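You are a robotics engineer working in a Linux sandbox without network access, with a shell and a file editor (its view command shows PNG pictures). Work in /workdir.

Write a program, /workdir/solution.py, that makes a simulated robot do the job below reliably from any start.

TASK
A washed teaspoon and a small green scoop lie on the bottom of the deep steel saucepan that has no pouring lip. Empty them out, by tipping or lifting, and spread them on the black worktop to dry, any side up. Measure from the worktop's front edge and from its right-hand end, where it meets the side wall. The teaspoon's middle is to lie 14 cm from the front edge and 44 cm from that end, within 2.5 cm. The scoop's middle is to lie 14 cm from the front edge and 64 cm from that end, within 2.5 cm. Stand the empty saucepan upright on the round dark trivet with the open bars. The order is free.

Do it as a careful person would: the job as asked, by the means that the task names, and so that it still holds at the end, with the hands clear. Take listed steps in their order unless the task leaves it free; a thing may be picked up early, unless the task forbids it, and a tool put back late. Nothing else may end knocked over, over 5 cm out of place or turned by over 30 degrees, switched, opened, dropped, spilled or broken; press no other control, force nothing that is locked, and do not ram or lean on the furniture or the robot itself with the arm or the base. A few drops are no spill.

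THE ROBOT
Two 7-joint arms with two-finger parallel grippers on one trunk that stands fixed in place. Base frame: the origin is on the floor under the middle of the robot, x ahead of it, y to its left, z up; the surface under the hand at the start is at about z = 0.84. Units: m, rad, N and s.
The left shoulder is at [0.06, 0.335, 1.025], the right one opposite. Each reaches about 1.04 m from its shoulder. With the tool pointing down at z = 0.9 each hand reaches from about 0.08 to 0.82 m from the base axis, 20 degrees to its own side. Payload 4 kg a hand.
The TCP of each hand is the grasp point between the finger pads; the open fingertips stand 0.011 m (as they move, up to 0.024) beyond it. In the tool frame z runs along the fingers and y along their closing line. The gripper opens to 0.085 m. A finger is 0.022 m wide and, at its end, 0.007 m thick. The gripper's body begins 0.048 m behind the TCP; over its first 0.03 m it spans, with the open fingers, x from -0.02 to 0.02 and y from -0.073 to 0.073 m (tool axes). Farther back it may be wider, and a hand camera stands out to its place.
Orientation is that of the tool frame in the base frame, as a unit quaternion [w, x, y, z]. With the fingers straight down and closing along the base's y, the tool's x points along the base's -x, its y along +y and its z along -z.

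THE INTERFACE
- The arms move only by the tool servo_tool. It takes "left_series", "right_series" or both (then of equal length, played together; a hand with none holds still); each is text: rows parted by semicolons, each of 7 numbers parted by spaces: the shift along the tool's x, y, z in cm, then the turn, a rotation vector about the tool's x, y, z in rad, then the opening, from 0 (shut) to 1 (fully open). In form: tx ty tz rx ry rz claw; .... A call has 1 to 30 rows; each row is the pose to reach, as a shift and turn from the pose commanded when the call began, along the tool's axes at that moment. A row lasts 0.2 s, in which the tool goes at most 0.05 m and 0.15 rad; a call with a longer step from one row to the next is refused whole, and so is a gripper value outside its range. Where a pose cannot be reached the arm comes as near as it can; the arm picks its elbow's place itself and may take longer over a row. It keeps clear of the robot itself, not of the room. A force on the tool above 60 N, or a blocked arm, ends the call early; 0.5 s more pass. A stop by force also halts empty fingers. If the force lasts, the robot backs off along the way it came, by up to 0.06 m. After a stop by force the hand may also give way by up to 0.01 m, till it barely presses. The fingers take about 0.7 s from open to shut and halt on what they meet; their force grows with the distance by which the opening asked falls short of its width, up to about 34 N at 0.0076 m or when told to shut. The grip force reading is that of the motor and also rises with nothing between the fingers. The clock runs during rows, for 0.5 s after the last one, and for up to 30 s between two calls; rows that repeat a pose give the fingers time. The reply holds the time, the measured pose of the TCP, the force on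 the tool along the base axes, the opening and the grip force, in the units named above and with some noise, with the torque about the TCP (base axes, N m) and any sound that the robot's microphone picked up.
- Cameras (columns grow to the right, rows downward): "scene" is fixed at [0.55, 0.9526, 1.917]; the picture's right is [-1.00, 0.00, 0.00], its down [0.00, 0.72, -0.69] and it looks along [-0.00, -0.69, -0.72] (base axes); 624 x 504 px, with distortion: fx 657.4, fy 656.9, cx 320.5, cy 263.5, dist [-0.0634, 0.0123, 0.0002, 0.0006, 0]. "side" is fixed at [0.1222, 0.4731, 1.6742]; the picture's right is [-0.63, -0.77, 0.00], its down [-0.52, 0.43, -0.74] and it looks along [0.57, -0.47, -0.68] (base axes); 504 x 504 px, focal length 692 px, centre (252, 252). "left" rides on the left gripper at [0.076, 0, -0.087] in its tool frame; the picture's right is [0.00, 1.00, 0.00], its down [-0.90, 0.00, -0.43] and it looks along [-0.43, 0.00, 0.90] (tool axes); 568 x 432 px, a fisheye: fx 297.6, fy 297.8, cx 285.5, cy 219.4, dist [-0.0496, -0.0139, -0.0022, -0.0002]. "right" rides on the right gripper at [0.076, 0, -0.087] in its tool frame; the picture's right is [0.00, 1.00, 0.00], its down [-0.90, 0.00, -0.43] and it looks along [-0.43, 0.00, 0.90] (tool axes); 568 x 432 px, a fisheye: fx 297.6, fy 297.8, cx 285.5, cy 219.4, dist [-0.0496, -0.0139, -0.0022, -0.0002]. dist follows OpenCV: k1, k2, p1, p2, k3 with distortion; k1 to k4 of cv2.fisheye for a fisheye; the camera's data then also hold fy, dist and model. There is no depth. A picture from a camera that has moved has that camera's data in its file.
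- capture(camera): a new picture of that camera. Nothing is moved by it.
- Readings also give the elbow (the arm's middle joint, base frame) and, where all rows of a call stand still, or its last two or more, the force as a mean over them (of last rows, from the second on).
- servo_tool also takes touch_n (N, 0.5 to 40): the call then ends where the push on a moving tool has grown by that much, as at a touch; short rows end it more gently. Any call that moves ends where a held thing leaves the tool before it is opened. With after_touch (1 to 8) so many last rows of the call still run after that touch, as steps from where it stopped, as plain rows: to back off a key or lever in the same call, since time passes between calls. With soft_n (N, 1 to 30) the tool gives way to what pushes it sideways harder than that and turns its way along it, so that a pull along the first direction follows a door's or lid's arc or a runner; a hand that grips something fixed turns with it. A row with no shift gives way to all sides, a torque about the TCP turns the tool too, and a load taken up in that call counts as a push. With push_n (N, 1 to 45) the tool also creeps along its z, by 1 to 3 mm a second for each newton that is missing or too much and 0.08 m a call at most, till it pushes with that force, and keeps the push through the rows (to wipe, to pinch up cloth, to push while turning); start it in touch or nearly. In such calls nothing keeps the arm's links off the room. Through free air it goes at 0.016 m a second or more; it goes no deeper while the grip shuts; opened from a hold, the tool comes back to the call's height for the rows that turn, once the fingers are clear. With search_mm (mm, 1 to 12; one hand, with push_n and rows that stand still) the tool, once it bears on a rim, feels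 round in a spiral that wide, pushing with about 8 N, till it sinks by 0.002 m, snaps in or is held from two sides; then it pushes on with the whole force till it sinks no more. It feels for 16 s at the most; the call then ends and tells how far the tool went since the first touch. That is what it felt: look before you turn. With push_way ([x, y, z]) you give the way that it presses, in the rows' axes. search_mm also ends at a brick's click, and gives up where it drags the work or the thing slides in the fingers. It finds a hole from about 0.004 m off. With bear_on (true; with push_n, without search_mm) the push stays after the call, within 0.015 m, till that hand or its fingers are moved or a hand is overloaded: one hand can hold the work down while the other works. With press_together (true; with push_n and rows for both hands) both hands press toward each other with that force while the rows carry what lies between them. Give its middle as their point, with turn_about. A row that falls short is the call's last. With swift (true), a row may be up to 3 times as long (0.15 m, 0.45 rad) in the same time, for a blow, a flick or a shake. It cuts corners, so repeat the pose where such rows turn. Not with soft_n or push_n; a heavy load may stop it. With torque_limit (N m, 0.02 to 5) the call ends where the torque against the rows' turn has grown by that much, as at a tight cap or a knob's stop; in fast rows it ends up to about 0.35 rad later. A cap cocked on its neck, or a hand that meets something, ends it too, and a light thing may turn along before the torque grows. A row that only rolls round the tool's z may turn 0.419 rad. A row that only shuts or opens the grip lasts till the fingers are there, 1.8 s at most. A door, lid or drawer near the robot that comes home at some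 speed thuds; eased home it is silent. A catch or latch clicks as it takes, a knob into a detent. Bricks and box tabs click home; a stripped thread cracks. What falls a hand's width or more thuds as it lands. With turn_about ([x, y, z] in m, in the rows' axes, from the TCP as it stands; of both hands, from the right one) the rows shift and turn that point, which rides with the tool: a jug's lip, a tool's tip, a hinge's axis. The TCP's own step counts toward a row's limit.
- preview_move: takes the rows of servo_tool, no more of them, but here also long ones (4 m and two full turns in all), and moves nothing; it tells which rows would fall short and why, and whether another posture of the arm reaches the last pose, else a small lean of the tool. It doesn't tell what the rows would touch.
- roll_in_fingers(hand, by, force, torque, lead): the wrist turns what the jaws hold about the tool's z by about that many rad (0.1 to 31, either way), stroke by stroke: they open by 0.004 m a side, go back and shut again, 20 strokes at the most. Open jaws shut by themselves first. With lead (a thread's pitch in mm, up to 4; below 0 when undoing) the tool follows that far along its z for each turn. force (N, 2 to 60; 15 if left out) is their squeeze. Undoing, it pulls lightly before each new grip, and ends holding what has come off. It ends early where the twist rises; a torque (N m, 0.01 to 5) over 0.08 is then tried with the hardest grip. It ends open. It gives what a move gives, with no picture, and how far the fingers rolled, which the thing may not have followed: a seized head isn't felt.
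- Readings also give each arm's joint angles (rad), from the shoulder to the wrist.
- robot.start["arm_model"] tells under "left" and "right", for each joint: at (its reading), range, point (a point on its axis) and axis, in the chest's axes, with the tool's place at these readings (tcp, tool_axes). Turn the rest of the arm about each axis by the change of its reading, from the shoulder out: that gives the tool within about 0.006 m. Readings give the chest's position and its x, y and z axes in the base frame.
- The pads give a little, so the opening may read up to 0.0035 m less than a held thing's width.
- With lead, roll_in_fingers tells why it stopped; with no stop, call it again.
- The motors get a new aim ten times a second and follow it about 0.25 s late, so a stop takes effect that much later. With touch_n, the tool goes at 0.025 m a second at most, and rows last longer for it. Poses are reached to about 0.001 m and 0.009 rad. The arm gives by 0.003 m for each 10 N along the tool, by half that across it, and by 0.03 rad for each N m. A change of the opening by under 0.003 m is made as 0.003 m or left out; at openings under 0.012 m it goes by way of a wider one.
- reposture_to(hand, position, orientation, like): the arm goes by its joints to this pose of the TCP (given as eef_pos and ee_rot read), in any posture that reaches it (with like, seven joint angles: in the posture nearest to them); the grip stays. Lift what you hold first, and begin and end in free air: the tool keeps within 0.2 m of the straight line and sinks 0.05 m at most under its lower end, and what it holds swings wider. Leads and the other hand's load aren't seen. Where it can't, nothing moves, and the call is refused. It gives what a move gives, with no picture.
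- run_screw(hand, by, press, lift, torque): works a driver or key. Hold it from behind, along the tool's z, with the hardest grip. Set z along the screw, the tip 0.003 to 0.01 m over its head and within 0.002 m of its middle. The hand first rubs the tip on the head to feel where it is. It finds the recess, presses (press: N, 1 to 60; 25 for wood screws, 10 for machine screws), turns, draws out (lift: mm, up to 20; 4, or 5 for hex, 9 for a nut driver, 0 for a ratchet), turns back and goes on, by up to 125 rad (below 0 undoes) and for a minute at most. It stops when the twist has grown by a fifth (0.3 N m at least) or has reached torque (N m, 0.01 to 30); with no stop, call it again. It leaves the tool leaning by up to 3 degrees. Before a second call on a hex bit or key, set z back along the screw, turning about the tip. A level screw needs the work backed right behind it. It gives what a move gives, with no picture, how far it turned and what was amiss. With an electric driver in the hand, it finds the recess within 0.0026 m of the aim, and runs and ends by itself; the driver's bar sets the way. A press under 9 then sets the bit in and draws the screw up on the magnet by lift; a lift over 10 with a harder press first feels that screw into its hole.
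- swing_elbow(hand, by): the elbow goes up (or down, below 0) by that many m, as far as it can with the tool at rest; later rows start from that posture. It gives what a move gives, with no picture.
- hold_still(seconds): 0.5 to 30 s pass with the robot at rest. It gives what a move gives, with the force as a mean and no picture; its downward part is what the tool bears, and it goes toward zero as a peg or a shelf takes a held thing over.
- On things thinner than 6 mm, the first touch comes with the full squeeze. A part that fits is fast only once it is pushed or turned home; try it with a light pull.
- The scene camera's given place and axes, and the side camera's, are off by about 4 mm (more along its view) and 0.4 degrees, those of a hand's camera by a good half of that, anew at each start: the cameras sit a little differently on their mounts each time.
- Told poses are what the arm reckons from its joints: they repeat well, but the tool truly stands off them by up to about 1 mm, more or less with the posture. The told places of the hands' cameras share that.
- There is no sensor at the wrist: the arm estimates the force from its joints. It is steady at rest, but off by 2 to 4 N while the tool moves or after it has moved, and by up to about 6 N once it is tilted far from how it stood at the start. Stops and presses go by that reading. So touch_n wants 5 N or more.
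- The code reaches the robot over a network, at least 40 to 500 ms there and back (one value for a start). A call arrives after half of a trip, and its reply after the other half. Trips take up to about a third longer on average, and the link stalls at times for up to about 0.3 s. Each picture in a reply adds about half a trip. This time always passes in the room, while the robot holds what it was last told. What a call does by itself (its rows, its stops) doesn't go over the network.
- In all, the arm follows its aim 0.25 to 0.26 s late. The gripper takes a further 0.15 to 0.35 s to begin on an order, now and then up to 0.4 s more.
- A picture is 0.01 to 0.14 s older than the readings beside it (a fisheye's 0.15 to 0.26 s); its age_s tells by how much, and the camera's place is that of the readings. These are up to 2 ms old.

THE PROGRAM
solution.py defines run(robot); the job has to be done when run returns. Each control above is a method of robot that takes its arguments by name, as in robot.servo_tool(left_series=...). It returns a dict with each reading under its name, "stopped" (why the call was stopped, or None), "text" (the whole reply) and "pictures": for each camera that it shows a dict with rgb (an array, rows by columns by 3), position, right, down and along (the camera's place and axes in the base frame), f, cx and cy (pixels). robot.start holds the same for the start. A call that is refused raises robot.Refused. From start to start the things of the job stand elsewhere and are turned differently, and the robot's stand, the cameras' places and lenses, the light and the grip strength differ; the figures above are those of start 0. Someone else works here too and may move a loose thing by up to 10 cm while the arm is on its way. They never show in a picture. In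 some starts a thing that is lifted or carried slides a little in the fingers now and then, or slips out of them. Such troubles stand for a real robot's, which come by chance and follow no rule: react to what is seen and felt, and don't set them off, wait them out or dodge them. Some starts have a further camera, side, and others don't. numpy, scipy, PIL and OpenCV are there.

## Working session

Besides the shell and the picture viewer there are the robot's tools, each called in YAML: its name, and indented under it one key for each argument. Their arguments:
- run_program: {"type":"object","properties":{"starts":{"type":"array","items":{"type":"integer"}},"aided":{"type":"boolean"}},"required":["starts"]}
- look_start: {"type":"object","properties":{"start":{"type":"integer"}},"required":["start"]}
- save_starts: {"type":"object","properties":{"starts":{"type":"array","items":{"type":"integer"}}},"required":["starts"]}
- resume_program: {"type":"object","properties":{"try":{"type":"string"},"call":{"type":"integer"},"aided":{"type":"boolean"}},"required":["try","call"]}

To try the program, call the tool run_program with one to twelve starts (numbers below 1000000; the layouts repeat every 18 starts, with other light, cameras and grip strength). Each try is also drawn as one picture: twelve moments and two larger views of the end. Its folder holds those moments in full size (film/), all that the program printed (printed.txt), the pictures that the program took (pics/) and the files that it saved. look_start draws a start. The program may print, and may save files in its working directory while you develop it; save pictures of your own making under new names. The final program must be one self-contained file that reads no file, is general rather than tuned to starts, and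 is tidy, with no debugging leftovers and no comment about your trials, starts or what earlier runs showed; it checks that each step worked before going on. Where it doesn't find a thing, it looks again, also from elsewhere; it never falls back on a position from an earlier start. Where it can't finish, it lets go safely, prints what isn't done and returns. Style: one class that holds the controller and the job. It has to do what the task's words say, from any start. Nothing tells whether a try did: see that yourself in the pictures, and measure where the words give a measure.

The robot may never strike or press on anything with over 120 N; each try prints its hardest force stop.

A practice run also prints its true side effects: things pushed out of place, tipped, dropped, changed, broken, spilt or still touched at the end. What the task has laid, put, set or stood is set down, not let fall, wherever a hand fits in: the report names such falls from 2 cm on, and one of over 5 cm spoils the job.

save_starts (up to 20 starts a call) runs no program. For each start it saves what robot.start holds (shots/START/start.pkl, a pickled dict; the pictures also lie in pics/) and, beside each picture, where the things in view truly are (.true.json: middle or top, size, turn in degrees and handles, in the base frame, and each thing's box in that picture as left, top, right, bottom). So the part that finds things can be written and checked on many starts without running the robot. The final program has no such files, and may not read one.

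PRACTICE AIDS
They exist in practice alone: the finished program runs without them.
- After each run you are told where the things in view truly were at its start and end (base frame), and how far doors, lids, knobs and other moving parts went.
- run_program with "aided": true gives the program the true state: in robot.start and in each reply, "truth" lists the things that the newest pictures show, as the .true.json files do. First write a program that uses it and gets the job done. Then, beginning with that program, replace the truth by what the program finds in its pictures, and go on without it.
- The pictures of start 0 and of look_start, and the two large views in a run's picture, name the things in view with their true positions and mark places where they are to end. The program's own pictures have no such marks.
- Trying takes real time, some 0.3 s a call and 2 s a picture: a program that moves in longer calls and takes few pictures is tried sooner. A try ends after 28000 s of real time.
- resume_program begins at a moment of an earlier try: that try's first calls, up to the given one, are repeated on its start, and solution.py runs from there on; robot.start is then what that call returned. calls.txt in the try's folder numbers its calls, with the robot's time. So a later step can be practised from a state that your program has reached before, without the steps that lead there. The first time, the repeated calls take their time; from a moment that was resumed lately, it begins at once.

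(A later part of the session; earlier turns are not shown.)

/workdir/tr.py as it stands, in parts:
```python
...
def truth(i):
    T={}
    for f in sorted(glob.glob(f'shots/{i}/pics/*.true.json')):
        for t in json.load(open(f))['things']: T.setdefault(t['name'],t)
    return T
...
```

View /tmp/a.png

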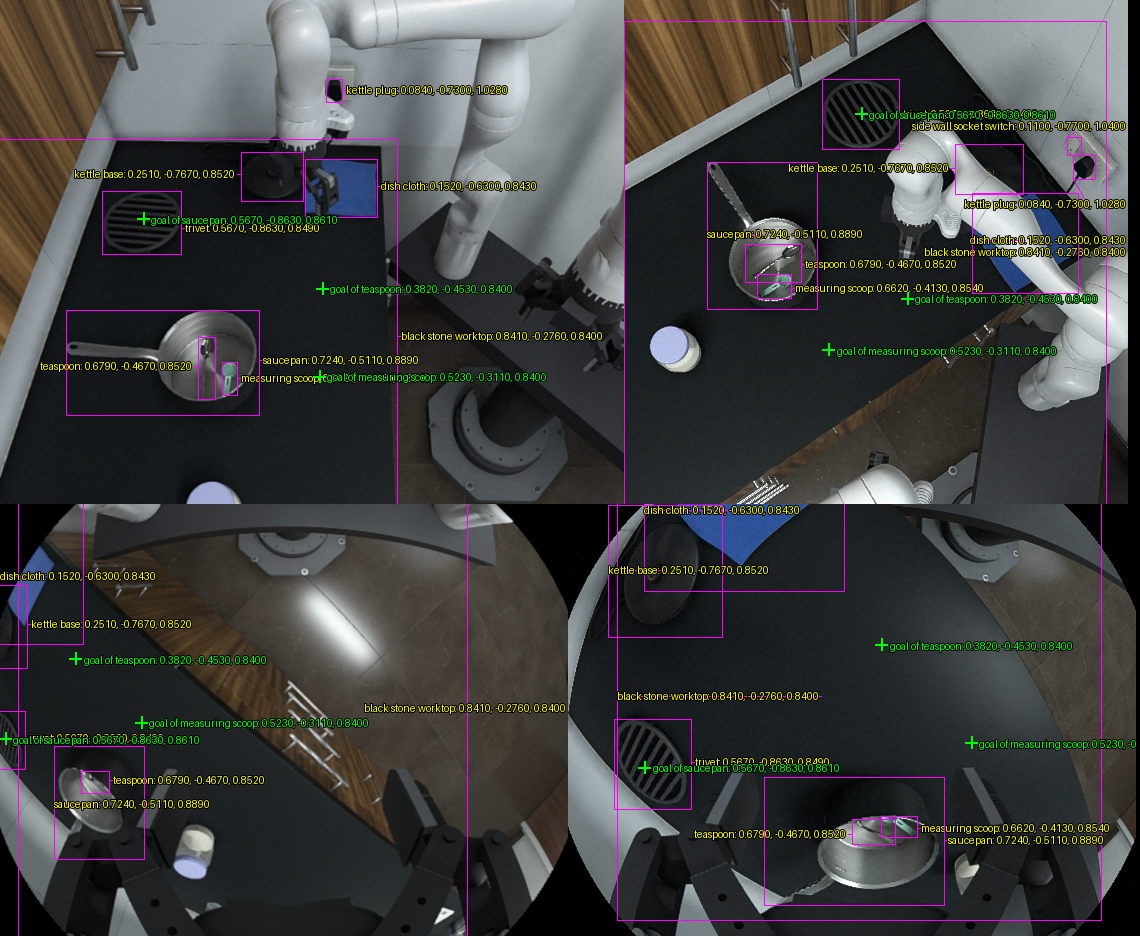

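```bash
mkdir -p /workdir/dev; cd /workdir; cat > dev/lib.py <<'E'
import pickle, time
import numpy as np, cv2
from scipy.spatial.transform import Rotation as Rot

def unit(v):
    v=np.asarray(v,float); return v/np.linalg.norm(v,axis=-1,keepdims=True)
def q2R(q): return Rot.from_quat([q[1],q[2],q[3],q[0]]).as_matrix()
def R2q(R):
    q=Rot.from_matrix(R).as_quat(); return [q[3],q[0],q[1],q[2]]
def rv(v): return Rot.from_rotvec(v).as_matrix()
def toolR(z,x):
    z=unit(z); x=np.asarray(x,float); x=unit(x-z*(x@z)); return np.column_stack([x,np.cross(z,x),z])
def hd(a): return np.array([np.cos(a),np.sin(a),0.])

class View:
    def __init__(s,p):
        s.rgb=np.asarray(p['rgb']); s.pos=np.asarray(p['position'],float)
        u,_,vt=np.linalg.svd(np.array([p['right'],p['down'],p['along']],float)); s.R=u@vt
        s.f=np.array([p['f'],p.get('fy',p['f'])]); s.c=np.array([p['cx'],p['cy']])
        s.fish=p.get('model')=='fisheye'; s.k=np.asarray(p.get('dist',np.zeros(5)),float)
    def project(s,P):
        Q=(np.asarray(P,float)-s.pos)@s.R.T
        x,y,z=Q[...,0],Q[...,1],Q[...,2]; k=s.k
        if s.fish:
            r=np.hypot(x,y)+1e-12; t=np.arctan2(r,z); t2=t*t
            g=t*(1+t2*(k[0]+t2*(k[1]+t2*(k[2]+t2*k[3]))))/r
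            uv=np.stack([x*g,y*g],-1); ok=t<1.05
        else:
            zz=np.maximum(z,1e-6); x=x/zz;y=y/zz;r2=np.minimum(x*x+y*y,4)
            g=1+r2*(k[0]+r2*(k[1]+r2*k[4]))
            uv=np.stack([x*g+2*k[2]*x*y+k[3]*(r2+2*x*x),y*g+k[2]*(r2+2*y*y)+2*k[3]*x*y],-1); ok=(z>0.01)&(r2<1.2)
        uv=uv*s.f+s.c
        h,w=s.rgb.shape[:2]
        return uv,ok&(uv[...,0]>=0)&(uv[...,0]<=w-1)&(uv[...,1]>=0)&(uv[...,1]<=h-1)
    def rays(s,uv):
        uv=np.asarray(uv,float); K=np.array([[s.f[0],0,s.c[0]],[0,s.f[1],s.c[1]],[0,0,1]])
        pts=uv.reshape(-1,1,2)
        n=cv2.fisheye.undistortPoints(pts,K,s.k[:4]) if s.fish else cv2.undistortPoints(pts,K,s.k)
        d=np.concatenate([n.reshape(-1,2),np.ones((len(pts),1))],1)@s.R
        return unit(d).reshape(uv.shape[:-1]+(3,))
    def onplane(s,uv,z):
        d=s.rays(uv); return s.pos+d*((z-s.pos[2])/d[...,2])[...,None]
    def ortho(s,x0,x1,y0,y1,z,res):
        X,Y=np.meshgrid(np.arange(x1,x0,-res),np.arange(y1,y0,-res),indexing='ij')
        uv,ok=s.project(np.stack([X,Y,np.full_like(X,z)],-1))
        im=cv2.remap(s.rgb,uv[...,0].astype(np.float32),uv[...,1].astype(np.float32),cv2.INTER_CUBIC)
        im[~ok]=(80,0,80); return im

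class Ctl:
    def __init__(s,robot):
        s.r=robot; s.last=robot.start; s.cmd={}; s.op={}; s.n=0
        for h in('left','right'):
            s.sync(h); s.op[h]=min(1,s.last[h+'_width']/0.085)
        s.truth={}
        s.note(robot.start)
    def note(s,rep):
        for t in rep.get('truth',[]) or []: s.truth[t['name']]=t
    def pose(s,h): return np.array(s.last[h+'_eef_pos']),q2R(s.last[h+'_ee_rot'])
    def sync(s,h): s.cmd[h]=s.pose(h)
    def rows(s,h,poses):
        p0,R0=s.cmd[h]
        return '; '.join(' '.join(f'{v:.5f}' for v in [*(R0.T@(p-p0)*100),*Rot.from_matrix(R0.T@R).as_rotvec(),o]) for p,R,o in poses)
    def play(s,h,poses,**kw):
        for i in range(0,len(poses),30):
            ch=poses[i:i+30]
            s.last=s.r.servo_tool(**{h+'_series':s.rows(h,ch)},**kw); s.note(s.last)
            s.cmd[h]=ch[-1][:2]; s.op[h]=ch[-1][2]
            p,R=s.pose(h)
            if s.last['stopped'] or np.linalg.norm(p-s.cmd[h][0])>0.012:
                print('STOP',s.last['stopped'],p,s.cmd[h][0],s.last['text']); s.sync(h); return False
        return True
    def line(s,a,b,o,step=0.04,turn=0.12):
        w=Rot.from_matrix(a[1].T@b[1]).as_rotvec()
        n=max(1,int(np.ceil(max(np.linalg.norm(b[0]-a[0])/step,np.linalg.norm(w)/turn))))
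        return [(a[0]+(b[0]-a[0])*t,a[1]@rv(w*t),o) for t in np.arange(1,n+1)/n]
    def move(s,h,p,R=None,o=None,step=0.04,turn=0.12,**kw):
        R=s.cmd[h][1] if R is None else R; o=s.op[h] if o is None else o
        ps=s.line(s.cmd[h],(np.array(p,float),R),o,step,turn)
        return s.play(h,ps+ps[-1:],**kw)
    def grip(s,h,o,n=2): return s.play(h,[(*s.cmd[h],o)]*n)
    def snap(s,cam,name=None):
        rep=s.r.capture(camera=cam); s.note(rep)
        return rep['pictures'][cam]
    def show(s,h,tag=''):
        L=s.last; p,R=s.pose(h)
        print(tag,'t',L['clock'],'pos',p,'dp',np.round(p-s.cmd[h][0],4),'dR',np.round(Rot.from_matrix(R@s.cmd[h][1].T).as_rotvec(),3),'F',L[h+'_wrist_force'],'M',L[h+'_moment'],'w',L[h+'_width'],'gf',L[h+'_grip_force'],'q',L[h+'_joint angles'])
E
cat > dev/e1.py <<'E'
def run(robot):
    c=Ctl(robot)
    print(robot.start.keys()); print([m for m in dir(robot) if not m.startswith('_')])
    t=time.time()
    R=toolR([0.3,0,-1],[0,-1,0])
    c.move('left',[0.55,0.15,1.10],R); c.show('left'); print(c.last['text'], c.last.keys(), list(c.last.get('pictures',{})), time.time()-t)
    rep=robot.capture(camera='left'); print(rep['text'],rep.keys())
    print(robot.preview_move(left_series='0 0 10 0 0 0 1; 0 -60 10 0 0 0 1')['text'])
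    rep=robot.preview_move(left_series='0 0 0 0 0 3 1; 0 0 0 0 0 6 1'); print({k:v for k,v in rep.items()})
    rep=robot.preview_move(left_series='0 0 1 0 0 0 1'); print({k:v for k,v in rep.items()})
    R=toolR([0.43,0,-0.9],[1,0,0])
    c.move('left',[0.66,0.15,1.05],R); c.show('left'); c.snap('left'); c.snap('scene'); c.snap('side')
    c.move('left',[0.66,0.15,0.99],R); c.show('left'); c.snap('left')
    c.grip('left',0.35); c.show('left'); c.snap('left'); c.snap('scene')
    c.grip('left',0.0); c.show('left'); c.snap('left'); c.snap('scene')
    c.grip('left',1.0)
    c.move('left',[0.78,0.15,1.05],R); c.show('left'); c.snap('left')
    # side view of the pan
    R=toolR([1,0,-0.35],[0,0,1])
    c.move('left',[0.55,0.15,1.05],R); c.show('left'); c.snap('left');
    R=toolR([0.8,0.6,-0.1],[0,0,1])
    c.move('right',[0.5,-0.2,1.1],toolR([0.3,0,-1],[0,-1,0])); c.show('right')
    c.move('right',[0.6,-0.15,1.1],toolR([0.43,0,-0.9],[1,0,0])); c.show('right'); c.snap('right')
    c.move('right',[0.78,-0.1,1.02],toolR([0.6,0,-0.7],[1,0,0])); c.show('right'); c.snap('right')
    c.move('right',[0.70,-0.08,0.94],toolR([0.5,0.85,-0.15],[0,0,1])); c.show('right'); c.snap('right'); c.snap('scene'); c.snap('side')
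E
cat dev/lib.py dev/e1.py > solution.py
```

```text
(no output)
```

run_program:
  starts: [9]
  aided: true

```text
start 9: the program ran to its end; ended at 34 s after 31 calls; force stops 0; side effects: none; picture: runs/004_start9/film.png
truly, at the start (base frame, m): teaspoon middle [0.71, 0.15, 0.852], turned -90.0 degrees; black stone worktop top [0.69, 0.4, 0.84], turned -90.0 degrees; measuring scoop middle [0.66, 0.176, 0.854], turned -90.0 degrees; saucepan middle [0.773, 0.15, 0.889], turned 0.0 degrees; trivet middle [0.855, -0.224, 0.849], turned 66.0 degrees; kettle plug middle [0.476, -0.457, 1.028], turned 180.0 degrees; side wall socket switch middle [0.522, -0.467, 1.04], turned to 0.0 degrees (shut 0.0, open 10.0); dish cloth middle [0.453, -0.338, 0.843], its own corners [[0.369, -0.248, 0.843], [0.363, -0.417, 0.843], [0.532, -0.424, 0.844], [0.537, -0.255, 0.843]], 100% lying open; jar lid middle [0.645, 0.408, 0.943], turned -90.0 degrees; milk powder jar middle [0.645, 0.408, 0.894], turned -90.0 degrees; kettle base middle [0.62, -0.365, 0.852], turned -28.0 degrees; kettle cord middle [0.634, -0.459, 0.864]
truly, at the end (base frame, m): teaspoon middle [0.71, 0.15, 0.852], turned -90.0 degrees; black stone worktop top [0.69, 0.4, 0.84], turned -90.0 degrees; measuring scoop middle [0.66, 0.176, 0.854], turned -90.0 degrees; saucepan middle [0.773, 0.15, 0.889], turned 0.0 degrees; trivet middle [0.855, -0.224, 0.849], turned 66.0 degrees; jar lid middle [0.645, 0.408, 0.943], turned -90.0 degrees; kettle plug middle [0.476, -0.457, 1.028], turned 180.0 degrees; side wall socket switch middle [0.522, -0.467, 1.04], turned to 0.0 degrees (shut 0.0, open 10.0); dish cloth middle [0.453, -0.338, 0.843], its own corners [[0.369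, -0.248, 0.843], [0.363, -0.417, 0.843], [0.532, -0.424, 0.844], [0.537, -0.255, 0.843]], 100% lying open; milk powder jar middle [0.645, 0.408, 0.894], turned -90.0 degrees; kettle base middle [0.62, -0.365, 0.852], turned -28.0 degrees; kettle cord middle [0.634, -0.459, 0.864]
truly, parts that move: side wall socket switch turns from 0 (shut) to 10 (open) degrees: 0 at the start, 0 to 0 on the way, 0 at the end; top drawer slides from 0 (shut) to 567 (open) mm: 0 at the start, 0 to 0 on the way, 0 at the end
.085 gf 0.0 q [-0.403, 0.552, -1.517, 1.414, 0.754, 1.644, 3.044]
STOP None [ 0.5059 -0.1657  1.1058] [ 0.78 -0.1   1.02] clock: 31.6
left_eef_pos: [0.5498, 0.1501, 1.0499]
left_ee_rot: [0.0, 0.815, 0.0, 0.58]
left_wrist_force: [-1.2, -2.1, -1.4]
left_moment: [0.02, -0.1, 0.13]
left_width: 0.0846
left_grip_force: 0.0
left_joint angles: [0.63, 0.29, -0.127, 2.36, 2.187, 0.934, -2.697]
left_elbow: [0.16, 0.264, 1.4282]
right_eef_pos: [0.5059, -0.1657, 1.1058]
right_ee_rot: [0.062, -0.56, 0.816, -0.125]
right_wrist_force: [-0.1, -1.6, 0.3]
right_moment: [0.27, -0.21, 0.0]
right_width: 0.085
right_grip_force: 0.1
right_joint angles: [-0.194, 0.946, -1.918, 1.365, 1.272, 2.049, 3.063]
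right_elbow: [0.3891, -0.409, 1.276]
right hand out of reach, approached as far as the arm can: row 3 (row 3: joint 6, 7 at its end (1 is at the shoulder); short by 0.009 m and 0.052 rad)
right joints allow a turn about the tool's z of: [6.283, 0.0]
chest position: [-0.0, -0.0, 1.0246]
chest axes: [[1.0, 0.0, 0.0], [0.0, 1.0, 0.0], [0.0, 0.0, 1.0]]
hardest press of base, trunk or arm so far: 38 N
stops so far: 2
 t 31.6 pos [ 0.5059 -0.1657  1.1058] dp [0. 0. 0.] dR [0. 0. 0.] F [-0.1, -1.6, 0.3] M [0.27, -0.21, 0.0] w 0.085 gf 0.1 q [-0.194, 0.946, -1.918, 1.365, 1.272, 2.049, 3.063]
STOP None [ 0.5069 -0.1648  1.1033] [ 0.7  -0.08  0.94] clock: 32.9
left_eef_pos: [0.5497, 0.1499, 1.0498]
left_ee_rot: [0.001, 0.815, 0.0, 0.58]
left_wrist_force: [-1.2, -1.9, -1.5]
left_moment: [0.04, -0.13, 0.11]
left_width: 0.0846
left_grip_force: 0.0
left_joint angles: [0.63, 0.29, -0.127, 2.36, 2.187, 0.934, -2.697]
left_elbow: [0.16, 0.264, 1.4282]
right_eef_pos: [0.5069, -0.1648, 1.1033]
right_ee_rot: [0.069, -0.566, 0.811, -0.133]
right_wrist_force: [0.7, -0.4, 0.1]
right_moment: [-0.01, 0.0, -0.07]
right_width: 0.085
right_grip_force: 0.0
right_joint angles: [-0.19, 0.953, -1.925, 1.389, 1.293, 2.049, 3.061]
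right_elbow: [0.3911, -0.4081, 1.2741]
right hand out of reach, approached as far as the arm can: row 1 (row 1: joint 6, 7 at its end (1 is at the shoulder); short by 0.009 m and 0.087 rad)
right joints allow a turn about the tool's z of: [6.283, 0.0]
chest position: [-0.0, -0.0, 1.0246]
chest axes: [[1.0, 0.0, 0.0], [0.0, 1.0, 0.0], [0.0, 0.0, 1.0]]
hardest press of base, trunk or arm so far: 38 N
stops so far: 2
 t 32.9 pos [ 0.5069 -0.1648  1.1033] dp [0. 0. 0.] dR [0. 0. 0.] F [0.7, -0.4, 0.1] M [-0.01, 0.0, -0.07] w 0.085 gf 0.0 q [-0.19, 0.953, -1.925, 1.389, 1.293, 2.049, 3.061]
```

```bash
cd /workdir; ls -R runs/004_start9 | head -80; cut -c1-900 runs/004_start9/printed.txt | head -120; cat runs/004_start9/calls.txt | cut -c1-200
```

```text
runs/004_start9:
calls.txt
film
film.png
pics
printed.txt
solution.py

runs/004_start9/film:
00_0s.png
01_9s.png
02_9s.png
03_9s.png
04_14s.png
05_17s.png
06_17s.png
07_25s.png
08_30s.png
09_34s.png
10_34s.png
11_34s.png

runs/004_start9/pics:
000_left.json
000_left.png
000_right.json
000_right.png
000_scene.json
000_scene.png
000_side.json
000_side.png
002_left.json
002_left.png
008_left.json
008_left.png
009_scene.json
009_scene.png
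010_side.json
010_side.png
012_left.json
012_left.png
014_left.json
014_left.png
015_scene.json
015_scene.png
017_left.json
017_left.png
018_scene.json
018_scene.png
021_left.json
021_left.png
024_left.json
024_left.png
028_right.json
028_right.png
030_right.json
030_right.png
032_right.json
032_right.png
033_scene.json
033_scene.png
034_side.json
034_side.png
dict_keys(['stopped', 'text', 'clock', 'left_eef_pos', 'left_ee_rot', 'left_wrist_force', 'left_moment', 'left_width', 'left_grip_force', 'left_joint angles', 'left_elbow', 'right_eef_pos', 'right_ee_rot', 'right_wrist_force', 'right_moment', 'right_width', 'right_grip_force', 'right_joint angles', 'right_elbow', 'chest position', 'chest axes', 'truth', 'pictures', 'arm_model'])
['Refused', 'start']
 t 3.7 pos [0.5496 0.1503 1.0994] dp [-0.0004  0.0003 -0.0006] dR [ 0.003 -0.001  0.002] F [-0.2, -1.1, -1.6] M [0.15, 0.05, 0.08] w 0.085 gf 0.1 q [-0.133, 0.428, -0.876, 1.339, 0.522, 1.304, 0.826]
clock: 3.7
left_eef_pos: [0.5496, 0.1503, 1.0994]
left_ee_rot: [-0.104, 0.7, -0.699, 0.102]
left_wrist_force: [-0.2, -1.1, -1.6]
left_moment: [0.15, 0.05, 0.08]
left_width: 0.085
left_grip_force: 0.1
left_joint angles: [-0.133, 0.428, -0.876, 1.339, 0.522, 1.304, 0.826]
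left_elbow: [0.2282, 0.3598, 1.4099]
right_eef_pos: [0.4229, -0.1814, 1.1329]
right_ee_rot: [0.002, -0.001, 1.0, -0.003]
right_wrist_force: [0.6, 0.5, -0.3]
right_moment: [-0.04, 0.15, 0.01]
right_width: 0.085
right_grip_force: 0.1
right_joint angles: [-0.07, 0.236, -0.613, 1.356, 0.141, 1.593, 2.616]
right_elbow: [0.154, -0.343, 1.435]
left joints allow a turn about the tool's z of: [2.618, -4.189]
chest position: [-0.0, -0.0, 1.0246]
chest axes: [[1.0, 0.0, 0.0], [0.0, 1.0, 0.0], [0.0, 0.0, 1.0]] dict_keys(['stopped', 'text', 'clock', 'left_eef_pos', 'left_ee_rot', 'left_wrist_force', 'left_moment', 'left_width', 'left_grip_force', 'left_joint angles', 'left_elbow', 'right_eef_pos', 'right_ee_rot', 'right_wrist_force', 'right_moment', 'right_width', 'right_grip_force', 'right_joint angles', 'right_elbow', "left joints allow a turn about the tool's z of", 'chest position', 'chest axes', 'truth', 'pictures']) [] 3.594902276992798
taken dict_keys(['stopped', 'text', 'taken', 'truth', 'pictures'])
left hand would fall short: row 2 (row 2: joint 4 at its end (1 is at the shoulder); short by 0.391 m and 0.0 rad; no clear posture reaches the last pose from here)
{'stopped': None, 'text': 'left hand would fall short: row 1, 2 (row 1: joint 6, 7 at its end (1 is at the shoulder); short by 0.002 m and 0.262 rad; another posture of the arm reaches the last pose)', 'left hand would fall short': 'row 1, 2 (row 1: joint 6, 7 at its end (1 is at the shoulder); short by 0.002 m and 0.262 rad; another posture of the arm reaches the last pose)', 'truth': [{'name': 'teaspoon', 'centre': [0.71, 0.15, 0.852], 'size': [0.14, 0.029, 0.014], 'yaw': -90.0, 'tilt': 0, 'foot_top_z': [0.845, 0.859], 'handles': [[0.71, 0.169, 0.852]]}, {'name': 'black stone worktop', 'top': [0.69, 0.4, 0.84], 'size':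 [1.24, 0.6], 'yaw': -90.0}, {'name': 'measuring scoop', 'centre': [0.66, 0.176, 0.854], 'size': [0.08, 0.028, 0.018], 'yaw': -90.0, 'tilt': 0, 'foot_top_z': [0.845, 0.863], 'handles': [[0.66, 0.198, 0.861]]}, {'name': 'saucepan', 'centre': [0.773, 0.15, 0.889], 'size': [
{'stopped': None, 'text': 'every row is in reach', 'every row is in reach': '', 'truth': [{'name': 'teaspoon', 'centre': [0.71, 0.15, 0.852], 'size': [0.14, 0.029, 0.014], 'yaw': -90.0, 'tilt': 0, 'foot_top_z': [0.845, 0.859], 'handles': [[0.71, 0.169, 0.852]]}, {'name': 'black stone worktop', 'top': [0.69, 0.4, 0.84], 'size': [1.24, 0.6], 'yaw': -90.0}, {'name': 'measuring scoop', 'centre': [0.66, 0.176, 0.854], 'size': [0.08, 0.028, 0.018], 'yaw': -90.0, 'tilt': 0, 'foot_top_z': [0.845, 0.863], 'handles': [[0.66, 0.198, 0.861]]}, {'name': 'saucepan', 'centre': [0.773, 0.15, 0.889], 'size': [0.344, 0.178, 0.097], 'yaw': 0.0, 'tilt': 0, 'foot_top_z': [0.84, 0.937], 'handles': [[0.883, 0.15, 0.925]]}, {'name': 'trivet', 'centre': [0.855, -0.224, 0.849], 'size': [0.18, 0.18, 0.018], 'yaw': 66.0, 'tilt': 0, 'foot_top_z': [0.84, 0.858]}, {'name': 'kettle plug', 'centre': [0.476, -0.457, 1.02
 t 8.6 pos [0.66   0.1501 1.0501] dp [0.     0.0001 0.0001] dR [-0.    -0.002  0.   ] F [-0.4, -0.8, -1.1] M [0.02, -0.08, 0.15] w 0.085 gf 0.0 q [0.106, 0.518, -0.44, 1.304, 0.487, 0.993, -0.644]
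 t 11.1 pos [0.6598 0.1499 0.99  ] dp [-0.0002 -0.0001  0.    ] dR [ 0.    -0.002 -0.002] F [-0.5, -0.2, -1.4] M [0.01, -0.06, -0.02] w 0.085 gf 0.1 q [0.11, 0.562, -0.424, 1.431, 0.552, 0.84, -0.73]
 t 13.4 pos [0.6599 0.15   0.9902] dp [-0.0001  0.      0.0002] dR [ 0.    -0.    -0.002] F [-0.5, -0.2, -1.3] M [0.0, -0.06, -0.03] w 0.03 gf 0.0 q [0.11, 0.562, -0.424, 1.431, 0.55, 0.84, -0.728]
 t 15.9 pos [0.6599 0.15   0.9902] dp [-0.0001  0.      0.0002] dR [ 0.    -0.    -0.002] F [-0.3, -0.3, -1.5] M [0.02, -0.05, -0.01] w 0.0 gf 32.0 q [0.11, 0.562, -0.424, 1.431, 0.55, 0.84, -0.728]
 t 20.4 pos [0.7796 0.1498 1.0494] dp [-0.0004 -0.0002 -0.0006] dR [ 0.     0.002 -0.002] F [-0.8, -2.2, -0.6] M [0.25, 0.02, 0.08] w 0.0846 gf 0.0 q [0.155, 0.826, -0.422, 0.74, 0.499, 1.216, -0.464]
 t 24.7 pos [0.5496 0.1499 1.0507] dp [-0.0004 -0.0001  0.0007] dR [-0.    -0.003 -0.003] F [-1.5, -1.0, -2.3] M [-0.11, -0.23, -0.05] w 0.0846 gf 0.0 q [0.63, 0.288, -0.127, 2.36, 2.189, 0.932, -2.697]
STOP stopped in row 10 (right hand): the arm was blocked (upper arm on something outside); the commanded pose is now the measured one [ 0.4655 -0.1928  1.1155] [ 0.5 -0.2  1.1] clock: 27.9
left_eef_pos: [0.5497, 0.1506, 1.05]
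left_ee_rot: [0.001, 0.815, 0.0, 0.58]
left_wrist_force: [-1.3, -2.2, -2.4]
left_moment: [-0.09, -0.13, 0.15]
left_width: 0.0846
left_grip_force: 0.1
left_joint angles: [0.63, 0.29, -0.127, 2.361, 2.187, 0.934, -2.697]
left_elbow: [0.16, 0.264, 1.4282]
right_eef_pos: [0.4655, -0.1928, 1.1155]
right_ee_rot: [0.063, -0.421, 0.902, -0.067]
right_wrist_force: [-0.3, -0.9, -0.8]
right_moment: [0.04, -0.35, -0.06]
right_width: 0.085
right_grip_force: 0.0
right_joint angles: [-0.468, 0.524, -1.485, 1.431, 0.702, 1.604, 3.063]
right_elbow: [0.238, -0.4321, 1.392]
right joints allow a turn about the tool's z of: [6.283, -0.349]
the right upper arm leant on something, up to 22 N
chest position: [0.0001, 0.0003, 1.0246]
chest axes: [[1.0, 0.0, -0.0001], [0.0, 1.0, -0.0004], [0.0001, 0.0004, 1.0]]
stops so far: 1
stopped in row 10 (right hand): the arm was blocked (upper arm on something outside); the commanded pose is now the measured one
 t 27.9 pos [ 0.4655 -0.1928  1.1155] dp [0. 0. 0.] dR [0. 0. 0.] F [-0.3, -0.9, -0.8] M [0.04, -0.35, -0.06] w 0.085 gf 0.0 q [-0.468, 0.524, -1.485, 1.431, 0.702, 1.604, 3.063]
STOP stopped in row 2 (right hand): the arm was blocked; the commanded pose is now the measured one [ 0.4645 -0.1761  1.1201] [ 0.6  -0.15  1.1 ] clock: 29.8
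left_eef_pos: [0.5497, 0.1499, 1.0498]
left_ee_rot: [0.001, 0.815, 0.0, 0.58]
left_wrist_force: [-1.2, -2.5, -1.5]
left_moment: [0.05, -0.07, 0.23]
left_width: 0.0846
left_grip_force: 0.0
left_joint angles: [0.63, 0.29, -0.127, 2.36, 2.187, 0.934, -2.697]
left_elbow: [0.16, 0.264, 1.4282]
right_eef_pos: [0.4645, -0.1761, 1.1201]
right_ee_rot: [0.067, -0.443, 0.891, -0.076]
right_wrist_force: [0.8, -1.4, 0.1]
right_moment: [0.17, -0.12, 0.06]
right_width: 0.085
right_grip_force: 0.0
right_joint angles: [-0.403, 0.552, -1.517, 1.414, 0.754, 1.644, 3.044]
right_elbow: [0.253, -0.425, 1.387]
right joints allow a turn about the tool's z of: [6.283, -0.349]
the right upper arm leant on something, up to 47 N
chest position: [-0.0, -0.0, 1.0246]
chest axes: [[1.0, 0.0, 0.0], [0.0, 1.0, 0.0], [0.0, 0.0, 1.0]]
hardest press of base, trunk or arm so far: 38 N
stops so far: 2
stopped in row 2 (right hand): the arm was blocked; the commanded pose is now the measured one
 t 29.8 pos [ 0.4645 -0.1761  1.1201] dp [0. 0. 0.] dR [0. 0. 0.] F [0.8, -1.4, 0.1] M [0.17, -0.12, 0.06] w 0.085 gf 0.0 q [-0.403, 0.552, -1.517, 1.414, 0.754, 1.644, 3.044]
STOP None [ 0.5059 -0.1657  1.1058] [ 0.78 -0.1   1.02] clock: 31.6
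left_eef_pos: [0.5498, 0.1501, 1.0499]
left_ee_rot: [0.0, 0.815, 0.0, 0.58]
left_wrist_force: [-1.2, -2.1, -1.4]
left_moment: [0.02, -0.1, 0.13]
left_width: 0.0846
left_grip_force: 0.0
left_joint angles: [0.63, 0.29, -0.127, 2.36, 2.187, 0.934, -2.697]
left_elbow: [0.16, 0.264, 1.4282]
right_eef_pos: [0.5059, -0.1657, 1.1058]
right_ee_rot: [0.062, -0.56, 0.816, -0.125]
right_wrist_force: [-0.1, -1.6, 0.3]
right_moment: [0.27, -0.21, 0.0]
right_width: 0.085
right_grip_force: 0.1
right_joint angles: [-0.194, 0.946, -1.918, 1.365, 1.272, 2.049, 3.063]
right_elbow: [0.3891, -0.409, 1.276]
right hand out of reach, approached as far as the arm can: row 3 (row 3: joint 6, 7 at its end (1 is at the shoulder); short by 0.009 m and 0.052 rad)
right joints allow a turn about the tool's z of: [6.283, 0.0]
chest position: [-0.0, -0.0, 1.0246]
chest axes: [[1.0, 0.0, 0.0], [0.0, 1.0, 0.0], [0.0, 0.0, 1.0]]
hardest press of base, trunk or arm so far: 38 N
stops so far: 2
 t 31.6 pos [ 0.5059 -0.1657  1.1058] dp [0. 0. 0.] dR [0. 0. 0.] F [-0.1, -1.6, 0.3] M [0.27, -0.21, 0.0] w 0.085 gf 0.1 q [-0.194, 0.946, -1.918, 1.365, 1.272, 2.049, 3.063]
STOP None [ 0.5069 -0.1648  1.1033] [ 0.7  -0.08  0.94] clock: 32.9
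left_eef_pos: [0.5497, 0.1499, 1.0498]
left_ee_rot: [0.001, 0.815, 0.0, 0.58]
left_wrist_force: [-1.2, -1.9, -1.5]
left_moment: [0.04, -0.13, 0.11]
left_width: 0.0846
left_grip_force: 0.0
left_joint angles: [0.63, 0.29, -0.127, 2.36, 2.187, 0.934, -2.697]
left_elbow: [0.16, 0.264, 1.4282]
right_eef_pos: [0.5069, -0.1648, 1.1033]
right_ee_rot: [0.069, -0.566, 0.811, -0.133]
right_wrist_force: [0.7, -0.4, 0.1]
right_moment: [-0.01, 0.0, -0.07]
right_width: 0.085
1 3.7 s servo_tool
2 3.9 s capture
3 4.3 s preview_move
4 4.5 s preview_move
5 4.8 s preview_move
6 8.6 s servo_tool
7 8.9 s capture
8 9.2 s capture
9 9.6 s capture
10 11.1 s servo_tool
11 11.3 s capture
12 13.4 s servo_tool
13 13.7 s capture
14 14.0 s capture
15 15.9 s servo_tool
16 16.1 s capture
17 16.5 s capture
18 18.6 s servo_tool
19 20.4 s servo_tool
20 20.6 s capture
21 24.7 s servo_tool
22 25.0 s capture
23 27.9 s servo_tool
24 29.8 s servo_tool
25 30.0 s capture
26 31.6 s servo_tool
27 31.9 s capture
28 32.9 s servo_tool
29 33.2 s capture
30 33.5 s capture
31 33.9 s capture
```

View /workdir/runs/004_start9/film.png

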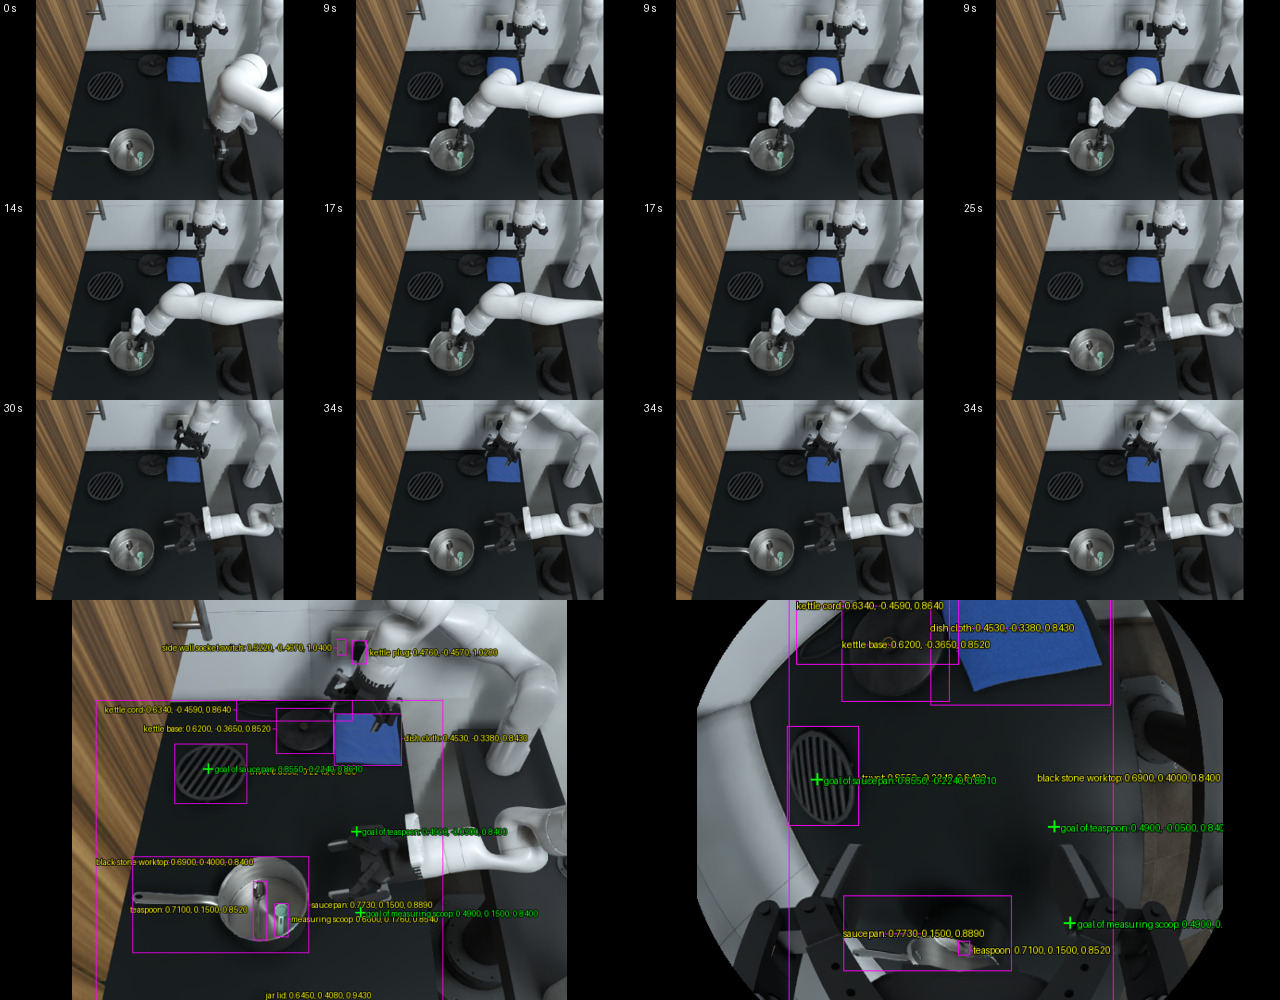

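```bash
cd /workdir; cat > dev/mont.py <<'E'
import cv2,sys,numpy as np
def mont(ims,cols,out,scale=1):
    ims=[cv2.resize(i,None,fx=scale,fy=scale,interpolation=cv2.INTER_CUBIC if scale>1 else cv2.INTER_AREA) if scale!=1 else i for i in ims]
    h=max(i.shape[0] for i in ims);w=max(i.shape[1] for i in ims)
    rows=(len(ims)+cols-1)//cols
    W=np.zeros((rows*(h+2),cols*(w+2),3),np.uint8)+128
    for k,i in enumerate(ims):
        if i.ndim==2:i=np.dstack([i]*3)
        W[k//cols*(h+2):k//cols*(h+2)+i.shape[0],k%cols*(w+2):k%cols*(w+2)+i.shape[1]]=i
    cv2.imwrite(out,W)
if __name__=='__main__':
    mont([cv2.imread(f) for f in sys.argv[4:]],int(sys.argv[1]),sys.argv[3],float(sys.argv[2]))
E
cd runs/004_start9/pics; python3 ../../../dev/mont.py 3 1.1 /tmp/a.png 002_left.png 008_left.png 012_left.png 014_left.png 021_left.png 024_left.png; python3 ../../../dev/mont.py 2 1.6 /tmp/b.png 033_scene.png 034_side.png
```

```text
(no output)
```

View /tmp/a.png

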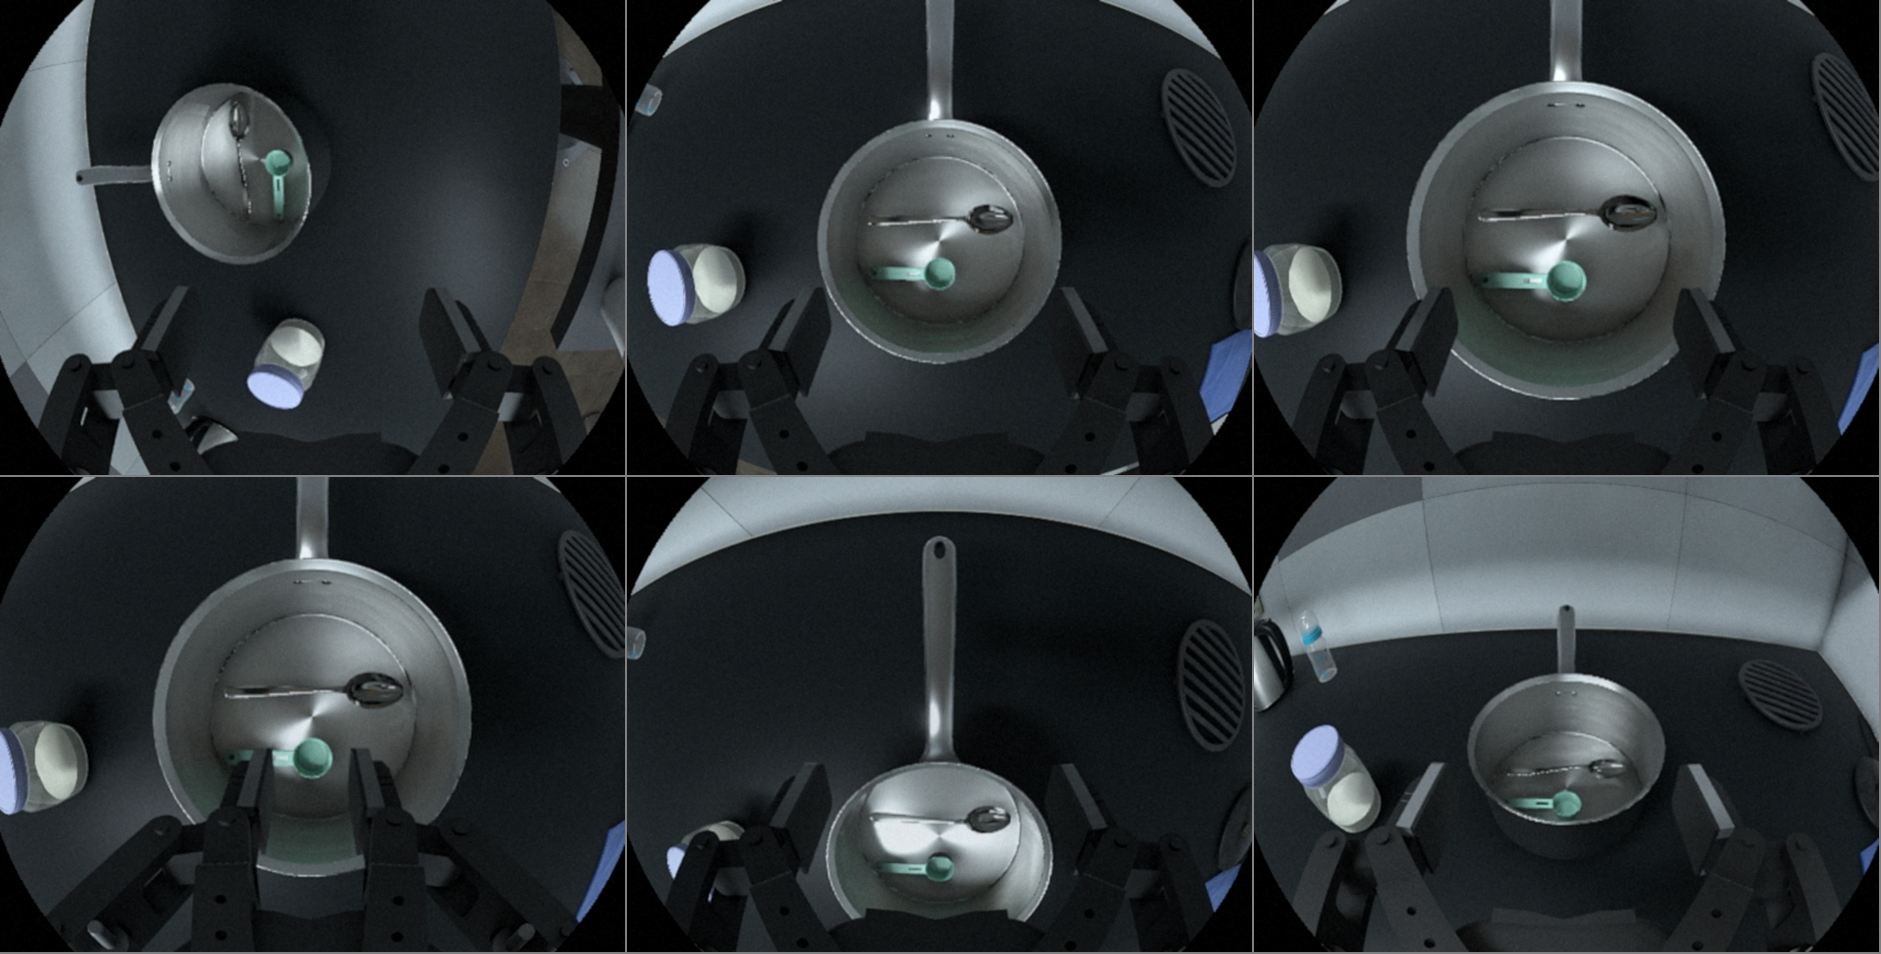

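View /tmp/b.png

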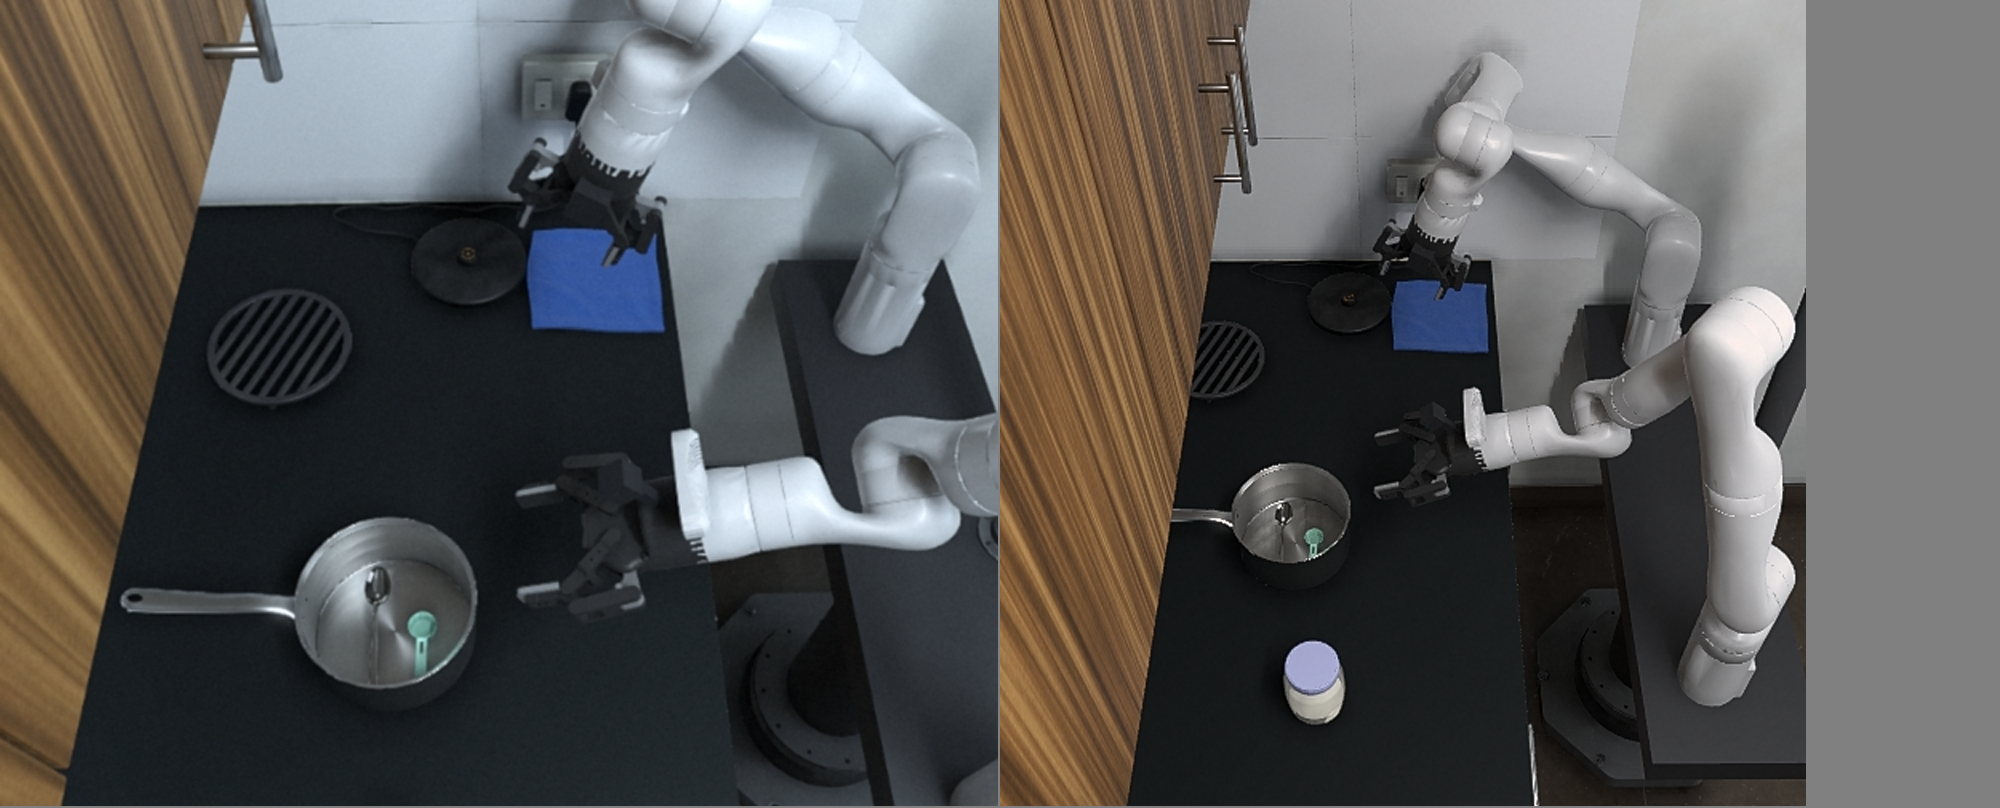

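```bash
cd /workdir; cat >> dev/lib.py <<'E'

def skew(a): return np.array([[0,-a[2],a[1]],[a[2],0,-a[0]],[-a[1],a[0],0]])
class Arm:
    def __init__(s,start,h):
        m=start['arm_model'][h]; C=np.array(start['chest axes']).T; c=np.array(start['chest position'])
        s.at=np.array(m['at']); s.lim=np.array(m['range']); s.pt=np.array(m['point'])@C.T+c; s.ax=unit(np.array(m['axis'])@C.T)
        s.p=C@np.array(m['tcp'])+c; u,_,vt=np.linalg.svd(C@np.array(m['tool_axes']).T); s.R=u@vt
        s.K=[skew(a) for a in s.ax]; s.K2=[k@k for k in s.K]
    def fk(s,q):
        R=np.eye(3); t=np.zeros(3); P=[];A=[]
        for i in range(7):
            P.append(R@s.pt[i]+t); A.append(R@s.ax[i]); d=q[i]-s.at[i]
            Ri=np.eye(3)+np.sin(d)*s.K[i]+(1-np.cos(d))*s.K2[i]
            R=R@Ri; t=P[-1]-R@s.pt[i]
        return R@s.p+t,R@s.R,np.array(P),np.array(A)
    def jac(s,q):
        p,R,P,A=s.fk(q); return p,R,P,np.vstack([np.cross(A,p-P).T,A.T])
    def ik(s,q,p,R,it=30,W=None):
        q=np.array(q,float)
        for _ in range(it):
            p0,R0,P,J=s.jac(q); e=np.r_[p-p0,Rot.from_matrix(R@R0.T).as_rotvec()]
            if np.abs(e).max()<1e-4: break
            Wi=np.eye(7) if W is None else np.diag(W)
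            dq=Wi@J.T@np.linalg.solve(J@Wi@J.T+1e-4*np.eye(6),e)
            q=np.clip(q+dq*min(1,0.3/np.abs(dq).max()),s.lim[:,0],s.lim[:,1])
        return q,np.abs(e).max()
E
cat > /tmp/t.py <<'E'
import sys; sys.path.insert(0,'dev')
from lib import *
np.set_printoptions(precision=3,suppress=True)
d=pickle.load(open('shots/9/start.pkl','rb'))
A=Arm(d,'left'); c=Ctl.__new__(Ctl)
q=np.array(d['left_joint angles'])
R1=toolR([0.3,0,-1],[0,-1,0]);R2=toolR([0.43,0,-0.9],[1,0,0]);R3=toolR([1,0,-0.35],[0,0,1])
seq=[([0.55,0.15,1.10],R1,[-0.133, 0.428, -0.876, 1.339, 0.522, 1.304, 0.826]),([0.66,0.15,1.05],R2,[0.106, 0.518, -0.44, 1.304, 0.487, 0.993, -0.644]),([0.66,0.15,0.99],R2,[0.11, 0.562, -0.424, 1.431, 0.552, 0.84, -0.73]),([0.78,0.15,1.05],R2,[0.155, 0.826, -0.422, 0.74, 0.499, 1.216, -0.464]),([0.55,0.15,1.05],R3,[0.63, 0.288, -0.127, 2.36, 2.189, 0.932, -2.697])]
for p,R,qt in seq:
    a=A.fk(q)[:2]; q0=q.copy()
    for pp,RR,_ in c.line(a,(np.array(p),R),1,0.01,0.03): q,e=A.ik(q,pp,RR)
    print(q0,'\n pred',q,A.fk(q)[2][3],'\n true',np.array(qt),A.fk(qt)[2][3],A.fk(qt)[0]); q=np.array(qt)
E
python3 /tmp/t.py
```

```text
[-0.639  0.45  -1.503  1.429  0.452  1.667  2.33 ] 
 pred [-0.145  0.434 -0.9    1.338  0.534  1.31   0.817] [0.23  0.363 1.408] 
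 true [-0.133  0.428 -0.876  1.339  0.522  1.304  0.826] [0.228 0.36  1.409] [0.55  0.15  1.099]
[-0.133  0.428 -0.876  1.339  0.522  1.304  0.826] 
 pred [ 0.105  0.519 -0.444  1.302  0.487  0.996 -0.645] [0.266 0.314 1.391] 
 true [ 0.106  0.518 -0.44   1.304  0.487  0.993 -0.644] [0.266 0.314 1.391] [0.66  0.151 1.05 ]
[ 0.106  0.518 -0.44   1.304  0.487  0.993 -0.644] 
 pred [ 0.12   0.559 -0.405  1.43   0.537  0.836 -0.719] [0.28  0.309 1.382] 
 true [ 0.11   0.562 -0.424  1.431  0.552  0.84  -0.73 ] [0.281 0.311 1.382] [0.66 0.15 0.99]
[ 0.11   0.562 -0.424  1.431  0.552  0.84  -0.73 ] 
 pred [ 0.15   0.828 -0.44   0.739  0.517  1.221 -0.472] [0.366 0.29  1.311] 
 true [ 0.155  0.826 -0.422  0.74   0.499  1.216 -0.464] [0.365 0.288 1.312] [0.78  0.149 1.049]
[ 0.155  0.826 -0.422  0.74   0.499  1.216 -0.464] 
 pred [ 0.755  0.282  0.025  2.361  2.199  0.89  -2.725] [0.149 0.253 1.429] 
 true [ 0.63   0.288 -0.127  2.36   2.189  0.932 -2.697] [0.159 0.264 1.428] [0.55  0.149 1.051]
```

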